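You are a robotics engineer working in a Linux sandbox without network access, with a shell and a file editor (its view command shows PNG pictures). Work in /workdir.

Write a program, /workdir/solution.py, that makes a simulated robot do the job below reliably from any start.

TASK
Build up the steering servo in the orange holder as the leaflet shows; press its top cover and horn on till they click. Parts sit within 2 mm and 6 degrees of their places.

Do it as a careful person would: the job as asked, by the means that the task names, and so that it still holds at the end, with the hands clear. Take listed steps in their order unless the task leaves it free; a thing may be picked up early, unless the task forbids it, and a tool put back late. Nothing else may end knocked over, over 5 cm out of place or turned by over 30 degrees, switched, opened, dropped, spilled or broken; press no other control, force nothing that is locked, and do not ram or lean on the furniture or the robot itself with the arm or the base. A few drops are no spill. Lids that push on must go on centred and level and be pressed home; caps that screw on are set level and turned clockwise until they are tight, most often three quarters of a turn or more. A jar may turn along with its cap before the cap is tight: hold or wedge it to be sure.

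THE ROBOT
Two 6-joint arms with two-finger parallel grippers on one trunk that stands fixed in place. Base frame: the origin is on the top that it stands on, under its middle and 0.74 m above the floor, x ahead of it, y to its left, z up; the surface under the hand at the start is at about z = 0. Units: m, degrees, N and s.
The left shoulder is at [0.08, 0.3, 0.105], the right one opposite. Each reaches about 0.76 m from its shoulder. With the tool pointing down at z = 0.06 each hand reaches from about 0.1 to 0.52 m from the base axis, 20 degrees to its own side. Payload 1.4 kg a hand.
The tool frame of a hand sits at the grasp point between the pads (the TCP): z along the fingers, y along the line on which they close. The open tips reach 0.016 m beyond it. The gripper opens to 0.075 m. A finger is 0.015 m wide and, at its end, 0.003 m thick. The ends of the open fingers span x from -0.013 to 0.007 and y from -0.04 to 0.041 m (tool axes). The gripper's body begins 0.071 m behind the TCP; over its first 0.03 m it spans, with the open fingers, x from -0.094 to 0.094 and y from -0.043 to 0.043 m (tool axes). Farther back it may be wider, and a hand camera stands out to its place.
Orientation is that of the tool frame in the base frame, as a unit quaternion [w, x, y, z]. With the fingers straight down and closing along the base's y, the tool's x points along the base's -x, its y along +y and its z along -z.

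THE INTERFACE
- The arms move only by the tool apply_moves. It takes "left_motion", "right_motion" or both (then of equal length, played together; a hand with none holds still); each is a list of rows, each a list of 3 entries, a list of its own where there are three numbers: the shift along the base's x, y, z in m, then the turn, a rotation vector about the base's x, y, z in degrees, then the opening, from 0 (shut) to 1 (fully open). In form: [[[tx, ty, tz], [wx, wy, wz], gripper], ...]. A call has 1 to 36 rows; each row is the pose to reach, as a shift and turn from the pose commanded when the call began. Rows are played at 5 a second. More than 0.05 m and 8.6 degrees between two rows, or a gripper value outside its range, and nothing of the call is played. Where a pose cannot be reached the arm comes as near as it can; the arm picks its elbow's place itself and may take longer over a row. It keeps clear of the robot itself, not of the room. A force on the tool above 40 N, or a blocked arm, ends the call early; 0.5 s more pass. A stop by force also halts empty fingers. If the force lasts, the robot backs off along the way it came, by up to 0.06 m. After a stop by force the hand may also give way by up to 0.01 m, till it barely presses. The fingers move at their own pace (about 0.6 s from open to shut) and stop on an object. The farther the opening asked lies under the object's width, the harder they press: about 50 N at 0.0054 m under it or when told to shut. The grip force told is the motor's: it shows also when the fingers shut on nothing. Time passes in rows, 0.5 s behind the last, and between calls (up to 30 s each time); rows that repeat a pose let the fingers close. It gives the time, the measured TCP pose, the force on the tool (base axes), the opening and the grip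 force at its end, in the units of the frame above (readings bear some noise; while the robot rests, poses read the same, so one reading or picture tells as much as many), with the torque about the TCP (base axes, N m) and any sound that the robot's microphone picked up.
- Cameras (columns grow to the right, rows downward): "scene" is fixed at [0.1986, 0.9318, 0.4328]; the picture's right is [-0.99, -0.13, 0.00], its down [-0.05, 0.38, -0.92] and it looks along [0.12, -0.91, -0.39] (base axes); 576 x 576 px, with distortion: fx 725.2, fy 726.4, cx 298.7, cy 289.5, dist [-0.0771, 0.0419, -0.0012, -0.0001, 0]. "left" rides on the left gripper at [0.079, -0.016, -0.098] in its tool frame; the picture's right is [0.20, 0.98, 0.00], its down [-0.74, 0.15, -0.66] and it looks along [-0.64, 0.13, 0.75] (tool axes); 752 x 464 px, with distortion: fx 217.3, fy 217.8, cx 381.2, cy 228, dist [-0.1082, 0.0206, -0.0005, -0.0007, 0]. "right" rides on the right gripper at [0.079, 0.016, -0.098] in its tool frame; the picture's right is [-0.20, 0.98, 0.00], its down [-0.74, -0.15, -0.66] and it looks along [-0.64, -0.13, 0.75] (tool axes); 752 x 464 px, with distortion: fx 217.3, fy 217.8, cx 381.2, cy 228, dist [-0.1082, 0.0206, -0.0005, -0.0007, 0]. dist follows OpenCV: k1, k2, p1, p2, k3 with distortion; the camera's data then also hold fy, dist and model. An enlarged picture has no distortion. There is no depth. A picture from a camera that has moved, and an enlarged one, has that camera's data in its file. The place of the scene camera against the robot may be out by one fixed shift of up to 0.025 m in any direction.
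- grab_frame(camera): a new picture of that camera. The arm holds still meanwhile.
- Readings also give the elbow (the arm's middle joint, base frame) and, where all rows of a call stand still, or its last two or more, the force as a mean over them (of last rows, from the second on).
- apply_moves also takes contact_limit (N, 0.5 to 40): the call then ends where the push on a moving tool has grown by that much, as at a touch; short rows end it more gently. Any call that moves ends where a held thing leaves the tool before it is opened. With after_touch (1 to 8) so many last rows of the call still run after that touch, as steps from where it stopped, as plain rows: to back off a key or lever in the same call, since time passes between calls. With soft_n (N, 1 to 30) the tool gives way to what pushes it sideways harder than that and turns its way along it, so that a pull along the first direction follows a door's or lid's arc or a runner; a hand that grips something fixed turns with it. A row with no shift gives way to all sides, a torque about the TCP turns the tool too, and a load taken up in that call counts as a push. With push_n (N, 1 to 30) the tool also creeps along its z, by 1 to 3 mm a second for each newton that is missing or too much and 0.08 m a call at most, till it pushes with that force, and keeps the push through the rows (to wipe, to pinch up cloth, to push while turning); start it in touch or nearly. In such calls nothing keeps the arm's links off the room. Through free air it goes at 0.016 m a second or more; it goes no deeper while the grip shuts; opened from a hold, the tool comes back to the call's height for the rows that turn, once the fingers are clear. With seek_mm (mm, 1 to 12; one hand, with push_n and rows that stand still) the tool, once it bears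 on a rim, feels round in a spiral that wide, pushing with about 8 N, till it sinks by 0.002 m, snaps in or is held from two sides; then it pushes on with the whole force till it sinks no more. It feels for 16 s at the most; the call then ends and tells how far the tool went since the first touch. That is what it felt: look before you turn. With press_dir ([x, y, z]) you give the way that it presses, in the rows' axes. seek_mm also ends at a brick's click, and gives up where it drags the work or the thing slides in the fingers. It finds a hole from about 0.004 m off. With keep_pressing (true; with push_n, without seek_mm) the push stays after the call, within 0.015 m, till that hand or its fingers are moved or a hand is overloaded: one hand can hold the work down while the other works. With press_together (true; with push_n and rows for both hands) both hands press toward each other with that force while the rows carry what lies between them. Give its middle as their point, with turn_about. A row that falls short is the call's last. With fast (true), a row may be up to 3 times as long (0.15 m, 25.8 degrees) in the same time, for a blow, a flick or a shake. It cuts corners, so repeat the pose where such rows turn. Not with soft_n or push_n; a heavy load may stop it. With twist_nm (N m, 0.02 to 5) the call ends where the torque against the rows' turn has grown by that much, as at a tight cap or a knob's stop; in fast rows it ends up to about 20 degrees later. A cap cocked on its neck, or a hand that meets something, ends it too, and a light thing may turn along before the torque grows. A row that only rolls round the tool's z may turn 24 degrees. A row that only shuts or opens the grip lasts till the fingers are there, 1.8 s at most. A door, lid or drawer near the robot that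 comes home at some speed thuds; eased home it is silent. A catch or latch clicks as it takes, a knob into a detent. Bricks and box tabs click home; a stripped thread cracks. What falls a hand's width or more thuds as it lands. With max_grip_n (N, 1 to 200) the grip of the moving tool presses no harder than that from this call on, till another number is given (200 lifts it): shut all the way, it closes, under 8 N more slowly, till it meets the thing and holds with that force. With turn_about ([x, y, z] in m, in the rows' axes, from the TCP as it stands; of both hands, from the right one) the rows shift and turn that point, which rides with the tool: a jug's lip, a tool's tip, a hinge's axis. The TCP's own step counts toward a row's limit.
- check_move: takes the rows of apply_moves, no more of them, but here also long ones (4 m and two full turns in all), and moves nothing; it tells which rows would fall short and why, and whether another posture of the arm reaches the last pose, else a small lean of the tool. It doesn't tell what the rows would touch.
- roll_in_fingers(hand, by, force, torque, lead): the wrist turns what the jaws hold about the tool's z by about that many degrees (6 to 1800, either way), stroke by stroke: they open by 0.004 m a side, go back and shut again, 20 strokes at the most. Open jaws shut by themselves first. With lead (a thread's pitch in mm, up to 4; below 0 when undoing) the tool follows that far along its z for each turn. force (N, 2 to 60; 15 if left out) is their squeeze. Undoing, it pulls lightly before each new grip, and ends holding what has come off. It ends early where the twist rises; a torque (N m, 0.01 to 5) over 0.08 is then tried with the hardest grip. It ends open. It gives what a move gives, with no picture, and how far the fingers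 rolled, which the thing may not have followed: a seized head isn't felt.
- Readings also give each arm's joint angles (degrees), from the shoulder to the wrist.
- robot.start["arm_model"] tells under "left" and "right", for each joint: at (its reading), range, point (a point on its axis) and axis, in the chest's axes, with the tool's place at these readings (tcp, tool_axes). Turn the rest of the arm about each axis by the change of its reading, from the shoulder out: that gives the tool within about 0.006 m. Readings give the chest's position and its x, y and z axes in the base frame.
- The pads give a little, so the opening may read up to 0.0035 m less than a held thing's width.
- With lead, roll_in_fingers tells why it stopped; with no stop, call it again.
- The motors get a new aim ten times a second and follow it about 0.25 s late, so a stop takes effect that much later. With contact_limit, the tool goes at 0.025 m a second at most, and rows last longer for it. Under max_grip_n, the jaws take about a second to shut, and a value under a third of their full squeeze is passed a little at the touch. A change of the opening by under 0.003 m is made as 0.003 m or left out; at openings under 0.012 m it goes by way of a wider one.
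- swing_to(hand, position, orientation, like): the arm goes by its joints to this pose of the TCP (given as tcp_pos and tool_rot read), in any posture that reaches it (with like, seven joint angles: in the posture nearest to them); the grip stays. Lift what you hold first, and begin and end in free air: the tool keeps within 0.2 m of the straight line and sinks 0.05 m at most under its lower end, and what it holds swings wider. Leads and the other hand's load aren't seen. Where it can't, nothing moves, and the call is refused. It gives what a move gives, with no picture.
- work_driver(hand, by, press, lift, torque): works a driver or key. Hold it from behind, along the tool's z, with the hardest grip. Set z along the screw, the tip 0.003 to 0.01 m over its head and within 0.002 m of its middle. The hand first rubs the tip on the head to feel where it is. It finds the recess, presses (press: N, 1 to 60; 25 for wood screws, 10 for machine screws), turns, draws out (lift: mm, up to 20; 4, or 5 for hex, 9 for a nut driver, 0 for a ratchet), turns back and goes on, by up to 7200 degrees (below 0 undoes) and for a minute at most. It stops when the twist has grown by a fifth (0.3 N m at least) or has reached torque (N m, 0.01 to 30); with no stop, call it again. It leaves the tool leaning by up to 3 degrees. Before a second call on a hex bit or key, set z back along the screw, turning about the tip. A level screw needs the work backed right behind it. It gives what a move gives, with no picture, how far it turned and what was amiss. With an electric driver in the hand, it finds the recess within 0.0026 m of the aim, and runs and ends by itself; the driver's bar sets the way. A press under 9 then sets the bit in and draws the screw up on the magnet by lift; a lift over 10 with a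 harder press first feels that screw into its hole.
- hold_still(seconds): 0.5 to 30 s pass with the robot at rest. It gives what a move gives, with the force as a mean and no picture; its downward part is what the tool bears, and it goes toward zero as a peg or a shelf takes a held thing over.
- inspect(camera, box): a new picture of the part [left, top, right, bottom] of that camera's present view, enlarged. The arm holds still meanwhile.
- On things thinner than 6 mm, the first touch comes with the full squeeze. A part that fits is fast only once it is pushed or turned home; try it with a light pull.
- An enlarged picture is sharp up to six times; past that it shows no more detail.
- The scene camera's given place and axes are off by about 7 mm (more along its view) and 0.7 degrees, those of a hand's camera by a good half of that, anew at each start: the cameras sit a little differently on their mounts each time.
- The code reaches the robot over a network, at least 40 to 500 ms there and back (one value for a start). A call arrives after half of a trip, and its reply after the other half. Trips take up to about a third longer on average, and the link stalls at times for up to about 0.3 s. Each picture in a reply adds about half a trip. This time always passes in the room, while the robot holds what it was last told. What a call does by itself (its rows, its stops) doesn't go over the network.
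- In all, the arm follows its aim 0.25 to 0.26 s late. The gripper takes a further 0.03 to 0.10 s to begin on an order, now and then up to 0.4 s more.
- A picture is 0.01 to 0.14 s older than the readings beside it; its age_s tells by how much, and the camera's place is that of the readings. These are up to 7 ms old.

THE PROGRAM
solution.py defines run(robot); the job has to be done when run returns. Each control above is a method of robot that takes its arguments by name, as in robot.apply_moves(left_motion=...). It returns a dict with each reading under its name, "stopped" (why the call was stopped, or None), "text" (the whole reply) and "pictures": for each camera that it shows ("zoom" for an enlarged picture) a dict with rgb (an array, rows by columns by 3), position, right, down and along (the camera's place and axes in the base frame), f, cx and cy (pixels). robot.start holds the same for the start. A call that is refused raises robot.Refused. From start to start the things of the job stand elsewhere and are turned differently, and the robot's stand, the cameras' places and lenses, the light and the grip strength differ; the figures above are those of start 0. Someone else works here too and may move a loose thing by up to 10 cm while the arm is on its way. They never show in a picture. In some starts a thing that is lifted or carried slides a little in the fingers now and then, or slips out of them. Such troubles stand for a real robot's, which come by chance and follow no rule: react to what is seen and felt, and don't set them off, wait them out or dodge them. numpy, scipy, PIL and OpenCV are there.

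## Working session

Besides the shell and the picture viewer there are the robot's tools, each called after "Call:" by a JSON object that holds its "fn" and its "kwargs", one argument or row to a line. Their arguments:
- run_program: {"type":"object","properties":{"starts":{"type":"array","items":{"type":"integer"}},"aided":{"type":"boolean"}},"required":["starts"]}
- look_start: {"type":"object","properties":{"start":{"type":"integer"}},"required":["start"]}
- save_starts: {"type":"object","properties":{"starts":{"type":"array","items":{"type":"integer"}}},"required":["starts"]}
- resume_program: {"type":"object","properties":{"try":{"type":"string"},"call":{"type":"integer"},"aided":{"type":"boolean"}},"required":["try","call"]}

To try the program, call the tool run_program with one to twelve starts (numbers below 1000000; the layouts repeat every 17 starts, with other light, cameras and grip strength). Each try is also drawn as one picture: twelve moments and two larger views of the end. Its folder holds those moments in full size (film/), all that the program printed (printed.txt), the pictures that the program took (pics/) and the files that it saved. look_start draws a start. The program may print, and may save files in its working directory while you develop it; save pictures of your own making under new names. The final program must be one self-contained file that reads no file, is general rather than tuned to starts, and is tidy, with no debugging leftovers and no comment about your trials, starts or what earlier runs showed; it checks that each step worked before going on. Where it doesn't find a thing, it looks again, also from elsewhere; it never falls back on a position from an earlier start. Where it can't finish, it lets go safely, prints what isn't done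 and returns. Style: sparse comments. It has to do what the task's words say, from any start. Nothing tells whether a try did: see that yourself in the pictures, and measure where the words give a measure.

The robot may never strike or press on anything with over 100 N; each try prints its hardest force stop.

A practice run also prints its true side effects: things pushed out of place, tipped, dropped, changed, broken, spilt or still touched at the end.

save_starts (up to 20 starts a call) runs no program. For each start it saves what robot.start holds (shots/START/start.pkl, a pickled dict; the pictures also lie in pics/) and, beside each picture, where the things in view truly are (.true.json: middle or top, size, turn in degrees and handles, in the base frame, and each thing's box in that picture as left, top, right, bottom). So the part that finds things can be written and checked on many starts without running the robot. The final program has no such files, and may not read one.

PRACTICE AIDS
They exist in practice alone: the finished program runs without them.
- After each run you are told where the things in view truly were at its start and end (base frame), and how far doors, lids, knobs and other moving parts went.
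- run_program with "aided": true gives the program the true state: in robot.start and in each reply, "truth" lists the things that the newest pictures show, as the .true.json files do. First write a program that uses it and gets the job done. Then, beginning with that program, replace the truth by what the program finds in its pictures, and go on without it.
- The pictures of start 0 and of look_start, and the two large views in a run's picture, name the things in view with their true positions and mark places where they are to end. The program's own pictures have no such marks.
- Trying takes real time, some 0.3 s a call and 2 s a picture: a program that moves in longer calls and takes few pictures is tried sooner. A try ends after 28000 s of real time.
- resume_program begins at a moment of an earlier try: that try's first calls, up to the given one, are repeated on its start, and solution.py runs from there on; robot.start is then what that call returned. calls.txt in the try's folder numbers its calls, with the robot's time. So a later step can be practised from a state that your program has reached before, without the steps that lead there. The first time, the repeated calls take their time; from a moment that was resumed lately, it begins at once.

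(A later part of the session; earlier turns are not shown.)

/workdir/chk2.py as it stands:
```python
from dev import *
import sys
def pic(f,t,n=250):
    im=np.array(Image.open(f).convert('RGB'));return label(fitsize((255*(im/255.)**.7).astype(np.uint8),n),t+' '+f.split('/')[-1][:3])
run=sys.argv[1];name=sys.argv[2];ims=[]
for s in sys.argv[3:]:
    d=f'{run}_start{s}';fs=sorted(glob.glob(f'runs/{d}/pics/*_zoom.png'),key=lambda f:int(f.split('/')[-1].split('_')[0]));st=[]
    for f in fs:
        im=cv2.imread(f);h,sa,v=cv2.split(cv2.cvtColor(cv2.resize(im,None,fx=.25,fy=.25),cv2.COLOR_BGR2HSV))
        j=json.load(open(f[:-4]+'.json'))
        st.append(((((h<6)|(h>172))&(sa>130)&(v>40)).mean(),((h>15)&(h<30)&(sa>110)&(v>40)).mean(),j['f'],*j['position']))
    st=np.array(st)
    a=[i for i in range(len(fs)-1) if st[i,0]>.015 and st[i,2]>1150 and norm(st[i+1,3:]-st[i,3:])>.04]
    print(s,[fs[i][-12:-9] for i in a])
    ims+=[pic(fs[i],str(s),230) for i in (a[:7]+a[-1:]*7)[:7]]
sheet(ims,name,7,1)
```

View /workdir/pics/a.png

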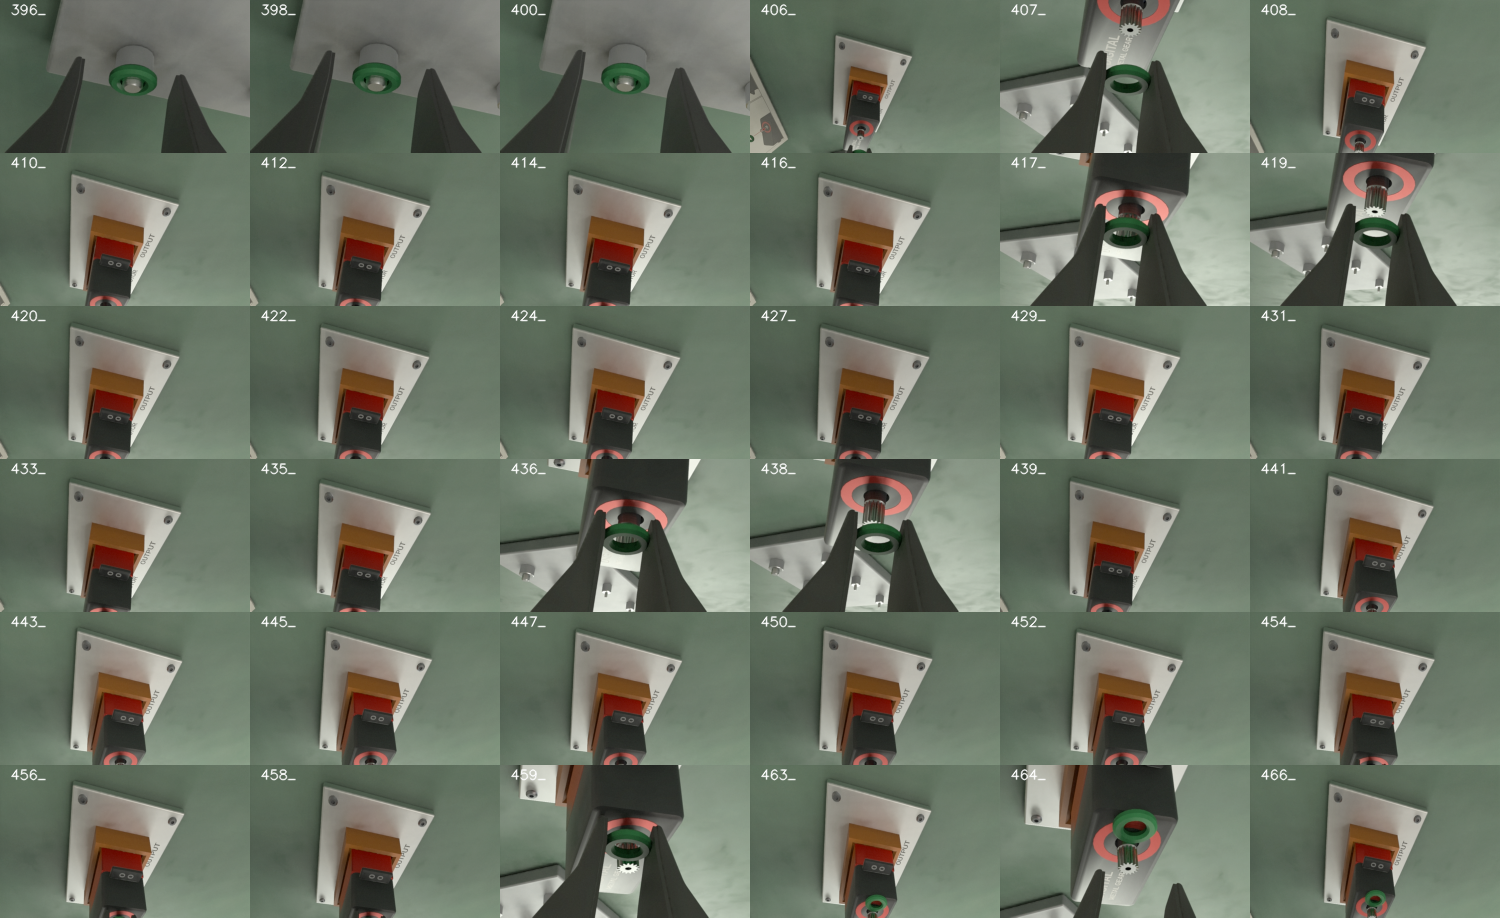

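View /workdir/pics/b.png

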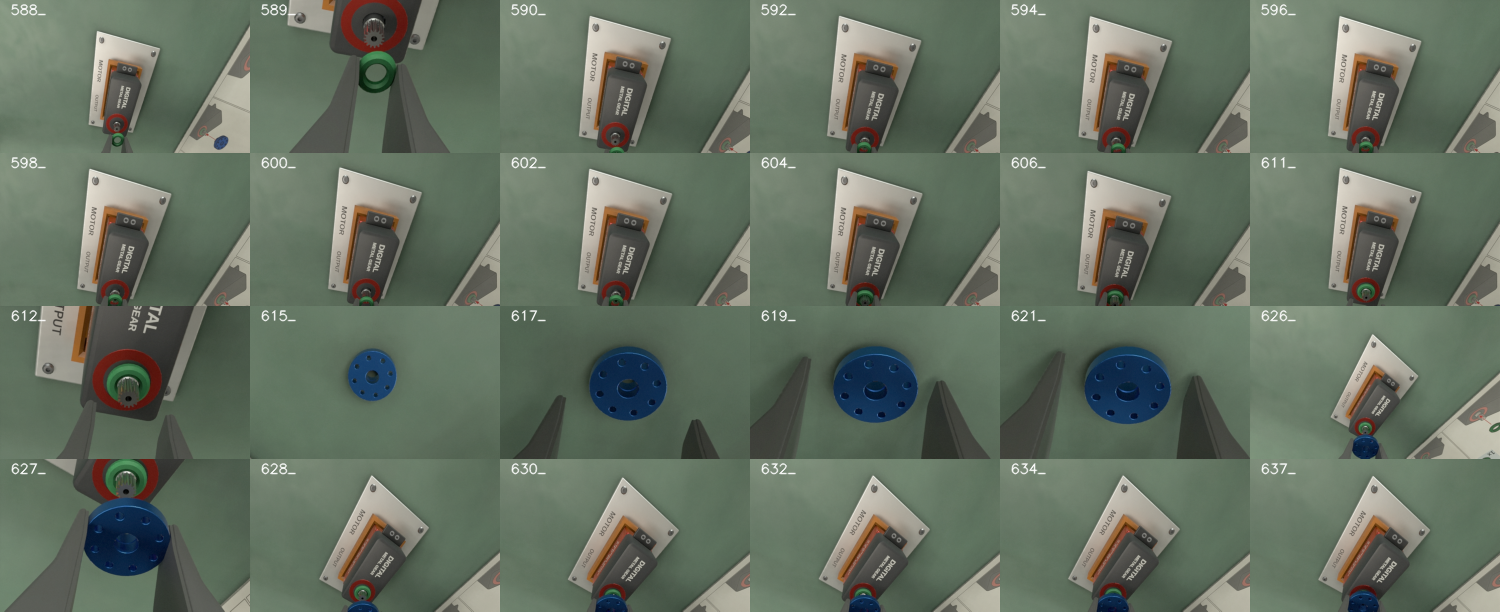

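Call:
{"fn": "run_program", "kwargs": {
  "starts": [138,122,158,126,114,166,150,142,179,157]
}}

```text
start 138: the program ran to its end; ended at 821 s after 515 calls; force stops 0; side effects: none; picture: runs/054_start138/film.png
truly, at the start (base frame, m): servo case middle [0.416, -0.355, 0.03], turned -92.0 degrees; servo gear middle [0.13, -0.004, 0.024], turned -125.0 degrees; servo gear middle [0.19, 0.081, 0.025], turned -125.0 degrees; servo gear middle [0.233, 0.051, 0.025], turned -125.0 degrees; output gear middle [0.16, 0.039, 0.034], turned -125.0 degrees; ball bearing middle [0.202, 0.008, 0.023], turned -125.0 degrees; dust seal middle [0.172, -0.034, 0.022], turned -125.0 degrees; servo top cover middle [0.26, -0.313, 0.015], turned 149.0 degrees; servo horn middle [0.331, -0.232, 0.006], turned -75.0 degrees; parts bin middle [0.605, 0.315, 0.063], turned -86.0 degrees; leaflet middle [0.579, -0.127, 0.133], turned -81.0 degrees; peg block middle [0.181, 0.024, 0.013], turned -125.0 degrees; thumb nut middle [0.32, 0.665, 0.006], turned -90.0 degrees; notebook middle [0.595, -0.625, 0.007], turned -98.0 degrees; thumb nut middle [0.27, 0.665, 0.006], turned -90.0 degrees; white body shell middle [0.605, 0.671, 0.043], turned 90.0 degrees
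truly, at the end (base frame, m): servo case middle [0.305, -0.155, 0.036], turned -90.0 degrees; output gear middle [0.306, -0.17, 0.071], turned 29.0 degrees; dust seal middle [0.305, -0.17, 0.075], turned 90.0 degrees; servo top cover middle [0.305, -0.155, 0.059], turned -90.0 degrees; servo horn middle [0.306, -0.17, 0.082], turned 135.0 degrees; thumb nut middle [0.27, 0.665, 0.006], turned -90.0 degrees; peg block middle [0.181, 0.024, 0.013], turned -125.0 degrees; finned controller middle [0.205, 0.695, 0.011], turned -90.0 degrees; motor heat sink middle [0.12, 0.695, 0.025], turned -90.0 degrees; parts bin middle [0.605, 0.315, 0.063], turned -86.0 degrees; leaflet middle [0.579, -0.127, 0.133], turned -81.0 degrees
the case slipped out of the fingers
The servo is built.

start 122: the program ran to its end; ended at 524 s after 356 calls; force stops 0; side effects: none; picture: runs/054_start122/film.png
truly, at the start (base frame, m): servo case middle [0.303, -0.019, 0.03], turned 35.0 degrees; servo gear middle [0.424, 0.221, 0.024], turned -130.0 degrees; servo gear middle [0.49, 0.301, 0.025], turned -130.0 degrees; servo gear middle [0.531, 0.268, 0.025], turned -130.0 degrees; output gear middle [0.457, 0.261, 0.034], turned -130.0 degrees; ball bearing middle [0.497, 0.228, 0.023], turned -130.0 degrees; dust seal middle [0.464, 0.188, 0.022], turned -130.0 degrees; servo top cover middle [0.18, 0.179, 0.015], turned 107.0 degrees; servo horn middle [0.185, -0.043, 0.006], turned -156.0 degrees; peg block middle [0.477, 0.245, 0.013], turned -130.0 degrees; notebook middle [0.191, -0.438, 0.007], turned -143.0 degrees; leaflet middle [0.521, -0.047, 0.133], turned -140.0 degrees
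truly, at the end (base frame, m): servo case middle [0.319, 0.099, 0.036], turned -135.0 degrees; servo gear middle [0.32, 0.1, 0.048], turned 108.0 degrees; servo gear middle [0.308, 0.088, 0.053], turned 50.0 degrees; servo gear middle [0.32, 0.1, 0.058], turned -6.0 degrees; output gear middle [0.307, 0.088, 0.071], turned 55.0 degrees; ball bearing middle [0.308, 0.087, 0.067], turned 29.0 degrees; dust seal middle [0.308, 0.088, 0.075], turned 97.0 degrees; servo top cover middle [0.319, 0.099, 0.059], turned -135.0 degrees; servo horn middle [0.307, 0.088, 0.082], turned 89.0 degrees; notebook middle [0.191, -0.438, 0.007], turned -143.0 degrees; peg block middle [0.477, 0.245, 0.013], turned -130.0 degrees; leaflet middle [0.521, -0.047, 0.133], turned -140.0 degrees
The servo is built.

start 158: the program ran to its end; ended at 437 s after 398 calls; force stops 0; side effects: none; picture: runs/054_start158/film.png
truly, at the start (base frame, m): servo case middle [0.271, 0.162, 0.03], turned -113.0 degrees; servo gear middle [0.487, 0.25, 0.024], turned -132.0 degrees; servo gear middle [0.557, 0.327, 0.025], turned -132.0 degrees; servo gear middle [0.595, 0.292, 0.025], turned -132.0 degrees; output gear middle [0.522, 0.289, 0.034], turned -132.0 degrees; ball bearing middle [0.56, 0.254, 0.023], turned -132.0 degrees; dust seal middle [0.525, 0.215, 0.022], turned -132.0 degrees; servo top cover middle [0.171, -0.094, 0.015], turned 84.0 degrees; servo horn middle [0.275, 0.046, 0.006], turned 101.0 degrees; notebook middle [0.262, -0.368, 0.007], turned -143.0 degrees; peg block middle [0.541, 0.271, 0.013], turned -132.0 degrees; leaflet middle [0.465, -0.055, 0.133], turned -132.0 degrees
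truly, at the end (base frame, m): servo case middle [0.389, 0.17, 0.036], turned -135.0 degrees; servo gear middle [0.39, 0.171, 0.048], turned 158.0 degrees; servo gear middle [0.378, 0.159, 0.053], turned 104.0 degrees; servo gear middle [0.39, 0.171, 0.058], turned -88.0 degrees; output gear middle [0.378, 0.159, 0.071], turned -13.0 degrees; ball bearing middle [0.378, 0.159, 0.067], turned -114.0 degrees; dust seal middle [0.378, 0.159, 0.075], turned 98.0 degrees; servo top cover middle [0.389, 0.17, 0.059], turned -135.0 degrees; servo horn middle [0.378, 0.159, 0.082], turned -1.0 degrees; notebook middle [0.262, -0.368, 0.007], turned -143.0 degrees; peg block middle [0.541, 0.271, 0.013], turned -132.0 degrees; leaflet middle [0.465, -0.055, 0.133], turned -132.0 degrees
cannot get the fingers round the ball bearing
The servo is built.

start 126: the program ran to its end; ended at 462 s after 343 calls; force stops 0; side effects: none; picture: runs/054_start126/film.png
truly, at the start (base frame, m): servo case middle [0.125, 0.073, 0.03], turned -23.0 degrees; servo gear middle [0.417, 0.356, 0.024], turned -155.0 degrees; servo gear middle [0.511, 0.4, 0.025], turned -155.0 degrees; servo gear middle [0.534, 0.353, 0.025], turned -155.0 degrees; output gear middle [0.464, 0.378, 0.034], turned -155.0 degrees; ball bearing middle [0.486, 0.331, 0.023], turned -155.0 degrees; dust seal middle [0.439, 0.309, 0.022], turned -155.0 degrees; servo top cover middle [0.285, 0.264, 0.015], turned 10.0 degrees; servo horn middle [0.283, 0.143, 0.006], turned -164.0 degrees; peg block middle [0.475, 0.355, 0.013], turned -155.0 degrees; notebook middle [0.226, -0.403, 0.007], turned -143.0 degrees; leaflet middle [0.5, 0.014, 0.133], turned -117.0 degrees
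truly, at the end (base frame, m): servo case middle [0.354, 0.134, 0.036], turned -135.0 degrees; servo gear middle [0.343, 0.122, 0.053], turned 59.0 degrees; servo gear middle [0.354, 0.135, 0.058], turned 51.0 degrees; ball bearing middle [0.343, 0.123, 0.067], turned 159.0 degrees; dust seal middle [0.343, 0.123, 0.075], turned 102.0 degrees; servo top cover middle [0.354, 0.134, 0.059], turned -135.0 degrees; servo horn middle [0.343, 0.123, 0.082], turned 134.0 degrees; notebook middle [0.226, -0.403, 0.007], turned -143.0 degrees; peg block middle [0.475, 0.354, 0.013], turned -155.0 degrees; leaflet middle [0.5, 0.014, 0.133], turned -117.0 degrees
The servo is built.

start 114: the program ran to its end; ended at 480 s after 347 calls; force stops 0; side effects: none; picture: runs/054_start114/film.png
truly, at the start (base frame, m): servo case middle [0.17, 0.169, 0.03], turned 114.0 degrees; servo gear middle [0.416, 0.184, 0.024], turned -109.0 degrees; servo gear middle [0.45, 0.282, 0.025], turned -109.0 degrees; servo gear middle [0.5, 0.265, 0.025], turned -109.0 degrees; output gear middle [0.433, 0.233, 0.034], turned -109.0 degrees; ball bearing middle [0.483, 0.216, 0.023], turned -109.0 degrees; dust seal middle [0.466, 0.167, 0.022], turned -109.0 degrees; servo top cover middle [0.209, -0.01, 0.015], turned -173.0 degrees; servo horn middle [0.395, 0.058, 0.006], turned -177.0 degrees; peg block middle [0.458, 0.224, 0.013], turned -109.0 degrees; notebook middle [0.191, -0.438, 0.007], turned -143.0 degrees; leaflet middle [0.501, -0.1, 0.133], turned -132.0 degrees
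truly, at the end (base frame, m): servo case middle [0.318, 0.099, 0.036], turned -135.0 degrees; servo gear middle [0.318, 0.1, 0.048], turned -168.0 degrees; servo gear middle [0.307, 0.088, 0.053], turned 117.0 degrees; servo gear middle [0.319, 0.099, 0.058], turned 121.0 degrees; output gear middle [0.306, 0.088, 0.071], turned 125.0 degrees; ball bearing middle [0.306, 0.088, 0.067], turned 122.0 degrees; dust seal middle [0.306, 0.088, 0.075], turned 121.0 degrees; servo top cover middle [0.318, 0.099, 0.059], turned -135.0 degrees; servo horn middle [0.306, 0.088, 0.082], turned 89.0 degrees; notebook middle [0.191, -0.438, 0.007], turned -143.0 degrees; peg block middle [0.458, 0.224, 0.013], turned -109.0 degrees; leaflet middle [0.501, -0.1, 0.133], turned -132.0 degrees
The servo is built.

start 166: the program ran to its end; ended at 575 s after 406 calls; force stops 0; side effects: none; picture: runs/054_start166/film.png
truly, at the start (base frame, m): servo case middle [0.176, 0.18, 0.03], turned -169.0 degrees; servo gear middle [0.488, 0.318, 0.024], turned -125.0 degrees; servo gear middle [0.547, 0.404, 0.025], turned -125.0 degrees; servo gear middle [0.59, 0.374, 0.025], turned -125.0 degrees; output gear middle [0.517, 0.361, 0.034], turned -125.0 degrees; ball bearing middle [0.56, 0.331, 0.023], turned -125.0 degrees; dust seal middle [0.53, 0.289, 0.022], turned -125.0 degrees; servo top cover middle [0.509, 0.156, 0.015], turned 63.0 degrees; servo horn middle [0.199, -0.004, 0.006], turned -51.0 degrees; notebook middle [0.262, -0.368, 0.007], turned -143.0 degrees; leaflet middle [0.555, -0.034, 0.133], turned -141.0 degrees
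truly, at the end (base frame, m): servo case middle [0.389, 0.169, 0.036], turned -135.0 degrees; output gear middle [0.377, 0.158, 0.071], turned 20.0 degrees; dust seal middle [0.377, 0.158, 0.075], turned 11.0 degrees; servo top cover middle [0.389, 0.169, 0.059], turned -135.0 degrees; servo horn middle [0.377, 0.158, 0.082], turned -91.0 degrees; notebook middle [0.262, -0.368, 0.007], turned -143.0 degrees; peg block middle [0.539, 0.346, 0.013], turned -125.0 degrees; leaflet middle [0.555, -0.034, 0.133], turned -141.0 degrees
the top cover is not where it was
The servo is built.

start 150: the program ran to its end; ended at 545 s after 401 calls; force stops 0; side effects: none; picture: runs/054_start150/film.png
truly, at the start (base frame, m): servo case middle [0.16, 0.072, 0.03], turned -50.0 degrees; servo gear middle [0.288, 0.232, 0.024], turned -109.0 degrees; servo gear middle [0.322, 0.331, 0.025], turned -109.0 degrees; servo gear middle [0.372, 0.314, 0.025], turned -109.0 degrees; output gear middle [0.305, 0.281, 0.034], turned -109.0 degrees; ball bearing middle [0.355, 0.264, 0.023], turned -109.0 degrees; dust seal middle [0.338, 0.215, 0.022], turned -109.0 degrees; servo top cover middle [0.115, -0.106, 0.015], turned -124.0 degrees; servo horn middle [0.084, -0.009, 0.006], turned 39.0 degrees; peg block middle [0.33, 0.273, 0.013], turned -109.0 degrees; leaflet middle [0.527, -0.02, 0.133], turned -149.0 degrees; notebook middle [0.191, -0.438, 0.007], turned -143.0 degrees
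truly, at the end (base frame, m): servo case middle [0.318, 0.099, 0.036], turned -135.0 degrees; output gear middle [0.307, 0.087, 0.071], turned 121.0 degrees; dust seal middle [0.307, 0.088, 0.075], turned 87.0 degrees; servo top cover middle [0.318, 0.099, 0.059], turned -135.0 degrees; servo horn middle [0.307, 0.087, 0.082], turned 90.0 degrees; notebook middle [0.191, -0.438, 0.007], turned -143.0 degrees; peg block middle [0.33, 0.273, 0.013], turned -109.0 degrees
The servo is built.

start 142: the program ran to its end; ended at 470 s after 371 calls; force stops 0; side effects: none; picture: runs/054_start142/film.png
truly, at the start (base frame, m): servo case middle [0.129, -0.008, 0.03], turned -47.0 degrees; servo gear middle [0.523, 0.288, 0.024], turned -99.0 degrees; servo gear middle [0.539, 0.391, 0.025], turned -99.0 degrees; servo gear middle [0.591, 0.383, 0.025], turned -99.0 degrees; output gear middle [0.531, 0.34, 0.034], turned -99.0 degrees; ball bearing middle [0.583, 0.332, 0.023], turned -99.0 degrees; dust seal middle [0.575, 0.28, 0.022], turned -99.0 degrees; servo top cover middle [0.418, 0.073, 0.015], turned 28.0 degrees; servo horn middle [0.273, -0.001, 0.006], turned 103.0 degrees; notebook middle [0.262, -0.368, 0.007], turned -143.0 degrees; leaflet middle [0.501, -0.047, 0.133], turned -134.0 degrees
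truly, at the end (base frame, m): servo case middle [0.389, 0.169, 0.036], turned -135.0 degrees; servo gear middle [0.39, 0.17, 0.048], turned -142.0 degrees; servo gear middle [0.378, 0.158, 0.053], turned -51.0 degrees; servo gear middle [0.389, 0.17, 0.058], turned -62.0 degrees; output gear middle [0.378, 0.158, 0.071], turned 17.0 degrees; ball bearing middle [0.377, 0.158, 0.067], turned -57.0 degrees; dust seal middle [0.378, 0.158, 0.075], turned -66.0 degrees; servo top cover middle [0.389, 0.169, 0.059], turned -135.0 degrees; servo horn middle [0.378, 0.158, 0.082], turned 0.0 degrees; notebook middle [0.262, -0.368, 0.007], turned -143.0 degrees; peg block middle [0.557, 0.336, 0.013], turned -99.0 degrees; leaflet middle [0.501, -0.047, 0.133], turned -134.0 degrees
The servo is built.

start 179: the program ran to its end; ended at 461 s after 382 calls; force stops 0; side effects: none; picture: runs/054_start179/film.png
truly, at the start (base frame, m): servo case middle [0.201, 0.176, 0.03], turned -179.0 degrees; servo gear middle [0.502, 0.33, 0.024], turned -154.0 degrees; servo gear middle [0.596, 0.375, 0.025], turned -154.0 degrees; servo gear middle [0.618, 0.328, 0.025], turned -154.0 degrees; output gear middle [0.549, 0.352, 0.034], turned -154.0 degrees; ball bearing middle [0.571, 0.305, 0.023], turned -154.0 degrees; dust seal middle [0.525, 0.283, 0.022], turned -154.0 degrees; servo top cover middle [0.254, -0.1, 0.015], turned 72.0 degrees; servo horn middle [0.35, 0.073, 0.006], turned 66.0 degrees; notebook middle [0.262, -0.368, 0.007], turned -143.0 degrees; leaflet middle [0.635, 0.088, 0.133], turned -132.0 degrees
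truly, at the end (base frame, m): servo case middle [0.389, 0.17, 0.036], turned -135.0 degrees; servo gear middle [0.39, 0.171, 0.048], turned -28.0 degrees; servo gear middle [0.378, 0.159, 0.053], turned -164.0 degrees; servo gear middle [0.39, 0.171, 0.058], turned -131.0 degrees; output gear middle [0.378, 0.158, 0.071], turned -119.0 degrees; ball bearing middle [0.378, 0.159, 0.067], turned -112.0 degrees; dust seal middle [0.378, 0.158, 0.075], turned -25.0 degrees; servo top cover middle [0.389, 0.17, 0.059], turned -136.0 degrees; servo horn middle [0.378, 0.158, 0.082], turned -135.0 degrees; notebook middle [0.262, -0.368, 0.007], turned -143.0 degrees; peg block middle [0.56, 0.329, 0.013], turned -154.0 degrees
The servo is built.

start 157: the program ran to its end; ended at 490 s after 385 calls; force stops 0; side effects: none; picture: runs/054_start157/film.png
truly, at the start (base frame, m): servo case middle [0.207, 0.192, 0.03], turned 15.0 degrees; servo gear middle [0.458, 0.299, 0.024], turned -144.0 degrees; servo gear middle [0.542, 0.36, 0.025], turned -144.0 degrees; servo gear middle [0.573, 0.318, 0.025], turned -144.0 degrees; output gear middle [0.5, 0.33, 0.034], turned -144.0 degrees; ball bearing middle [0.531, 0.288, 0.023], turned -144.0 degrees; dust seal middle [0.489, 0.257, 0.022], turned -144.0 degrees; servo top cover middle [0.172, -0.079, 0.015], turned 51.0 degrees; servo horn middle [0.298, 0.036, 0.006], turned 21.0 degrees; peg block middle [0.515, 0.309, 0.013], turned -144.0 degrees; notebook middle [0.226, -0.403, 0.007], turned -143.0 degrees; leaflet middle [0.543, 0.045, 0.133], turned -126.0 degrees
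truly, at the end (base frame, m): servo case middle [0.353, 0.134, 0.036], turned -135.0 degrees; servo gear middle [0.354, 0.135, 0.048], turned 141.0 degrees; servo gear middle [0.342, 0.123, 0.053], turned 89.0 degrees; servo gear middle [0.354, 0.135, 0.058], turned -131.0 degrees; output gear middle [0.342, 0.123, 0.071], turned -13.0 degrees; ball bearing middle [0.342, 0.123, 0.067], turned -97.0 degrees; dust seal middle [0.342, 0.123, 0.075], turned 0.0 degrees; servo top cover middle [0.353, 0.134, 0.059], turned -135.0 degrees; servo horn middle [0.342, 0.123, 0.082], turned 89.0 degrees; notebook middle [0.226, -0.403, 0.007], turned -143.0 degrees; peg block middle [0.516, 0.308, 0.013], turned -144.0 degrees; leaflet middle [0.543, 0.045, 0.133], turned -126.0 degrees
The servo is built.
```

```bash
cd /workdir && python3 chk2.py 054 a 138 122 158 126 114 166 150 142 179 157; cmp solution.py final_v6.py && echo same; cmp solution.py runs/054_start138/solution.py && echo same_as_run; grep -nE "open\(|pickle|truth|import os|time\.sleep" solution.py
```

```text
138 ['275', '314', '352', '391', '428', '523']
122 ['115', '164', '204', '232', '267', '355']
158 ['114', '151', '192', '299', '391']
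126 ['109', '147', '182', '213', '250', '335']
114 ['106', '139', '179', '221', '263', '347']
166 ['121', '161', '197', '228', '273', '405']
150 ['131', '167', '206', '240', '278', '368']
142 ['028', '118', '159', '204', '241', '280', '372']
179 ['126', '163', '202', '240', '281', '375']
157 ['131', '174', '216', '252', '292', '378']
same
same_as_run
```

View /workdir/pics/a.png

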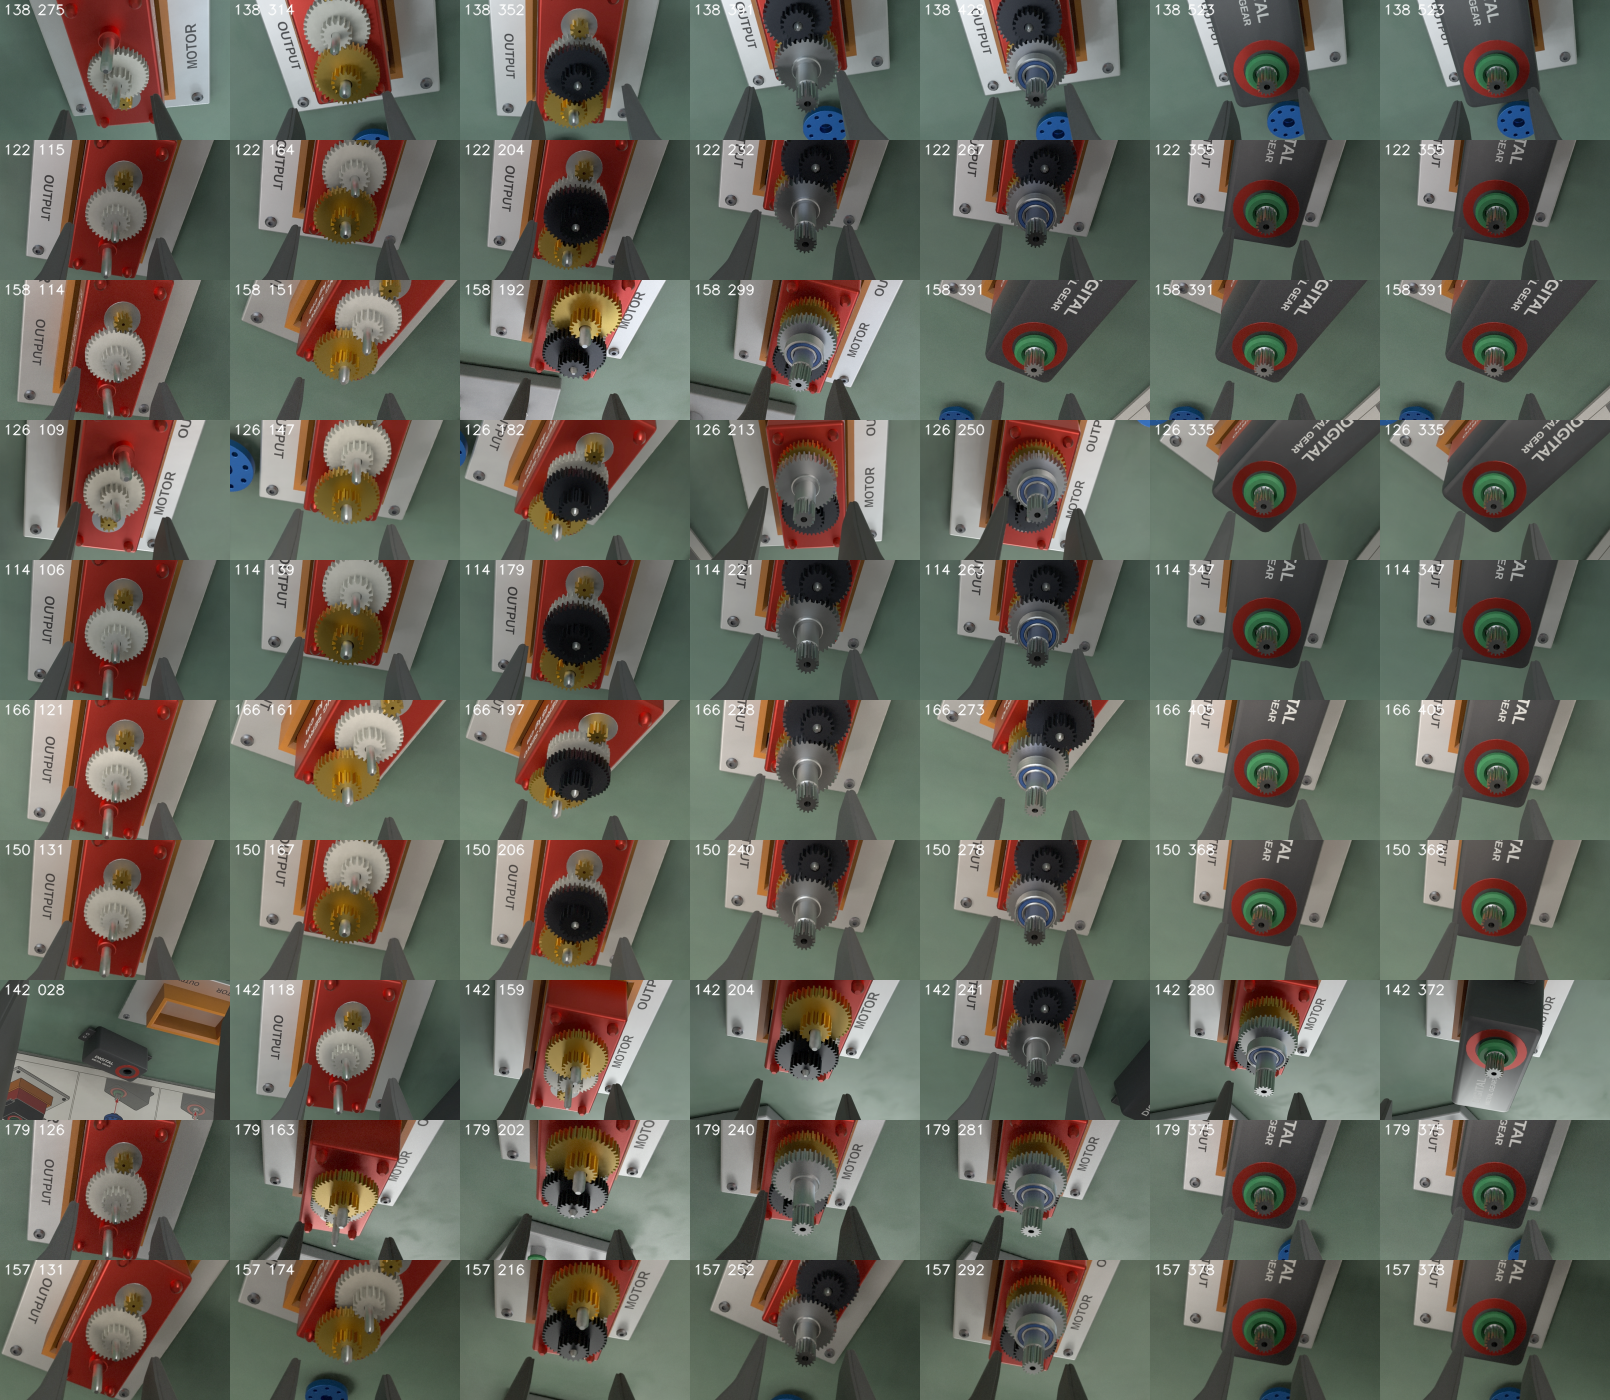

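View /workdir/runs/054_start138/film.png

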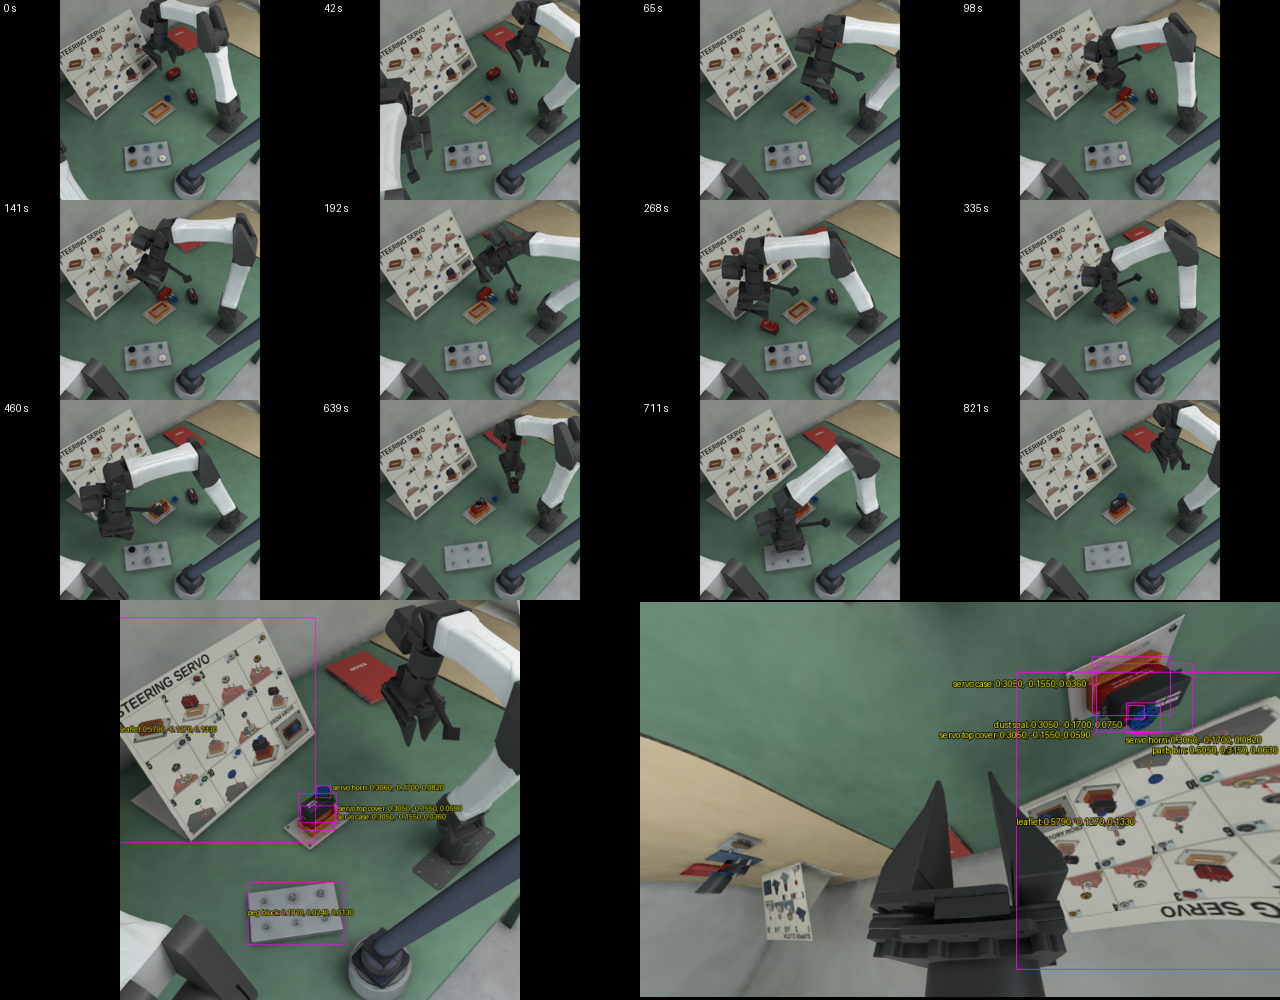

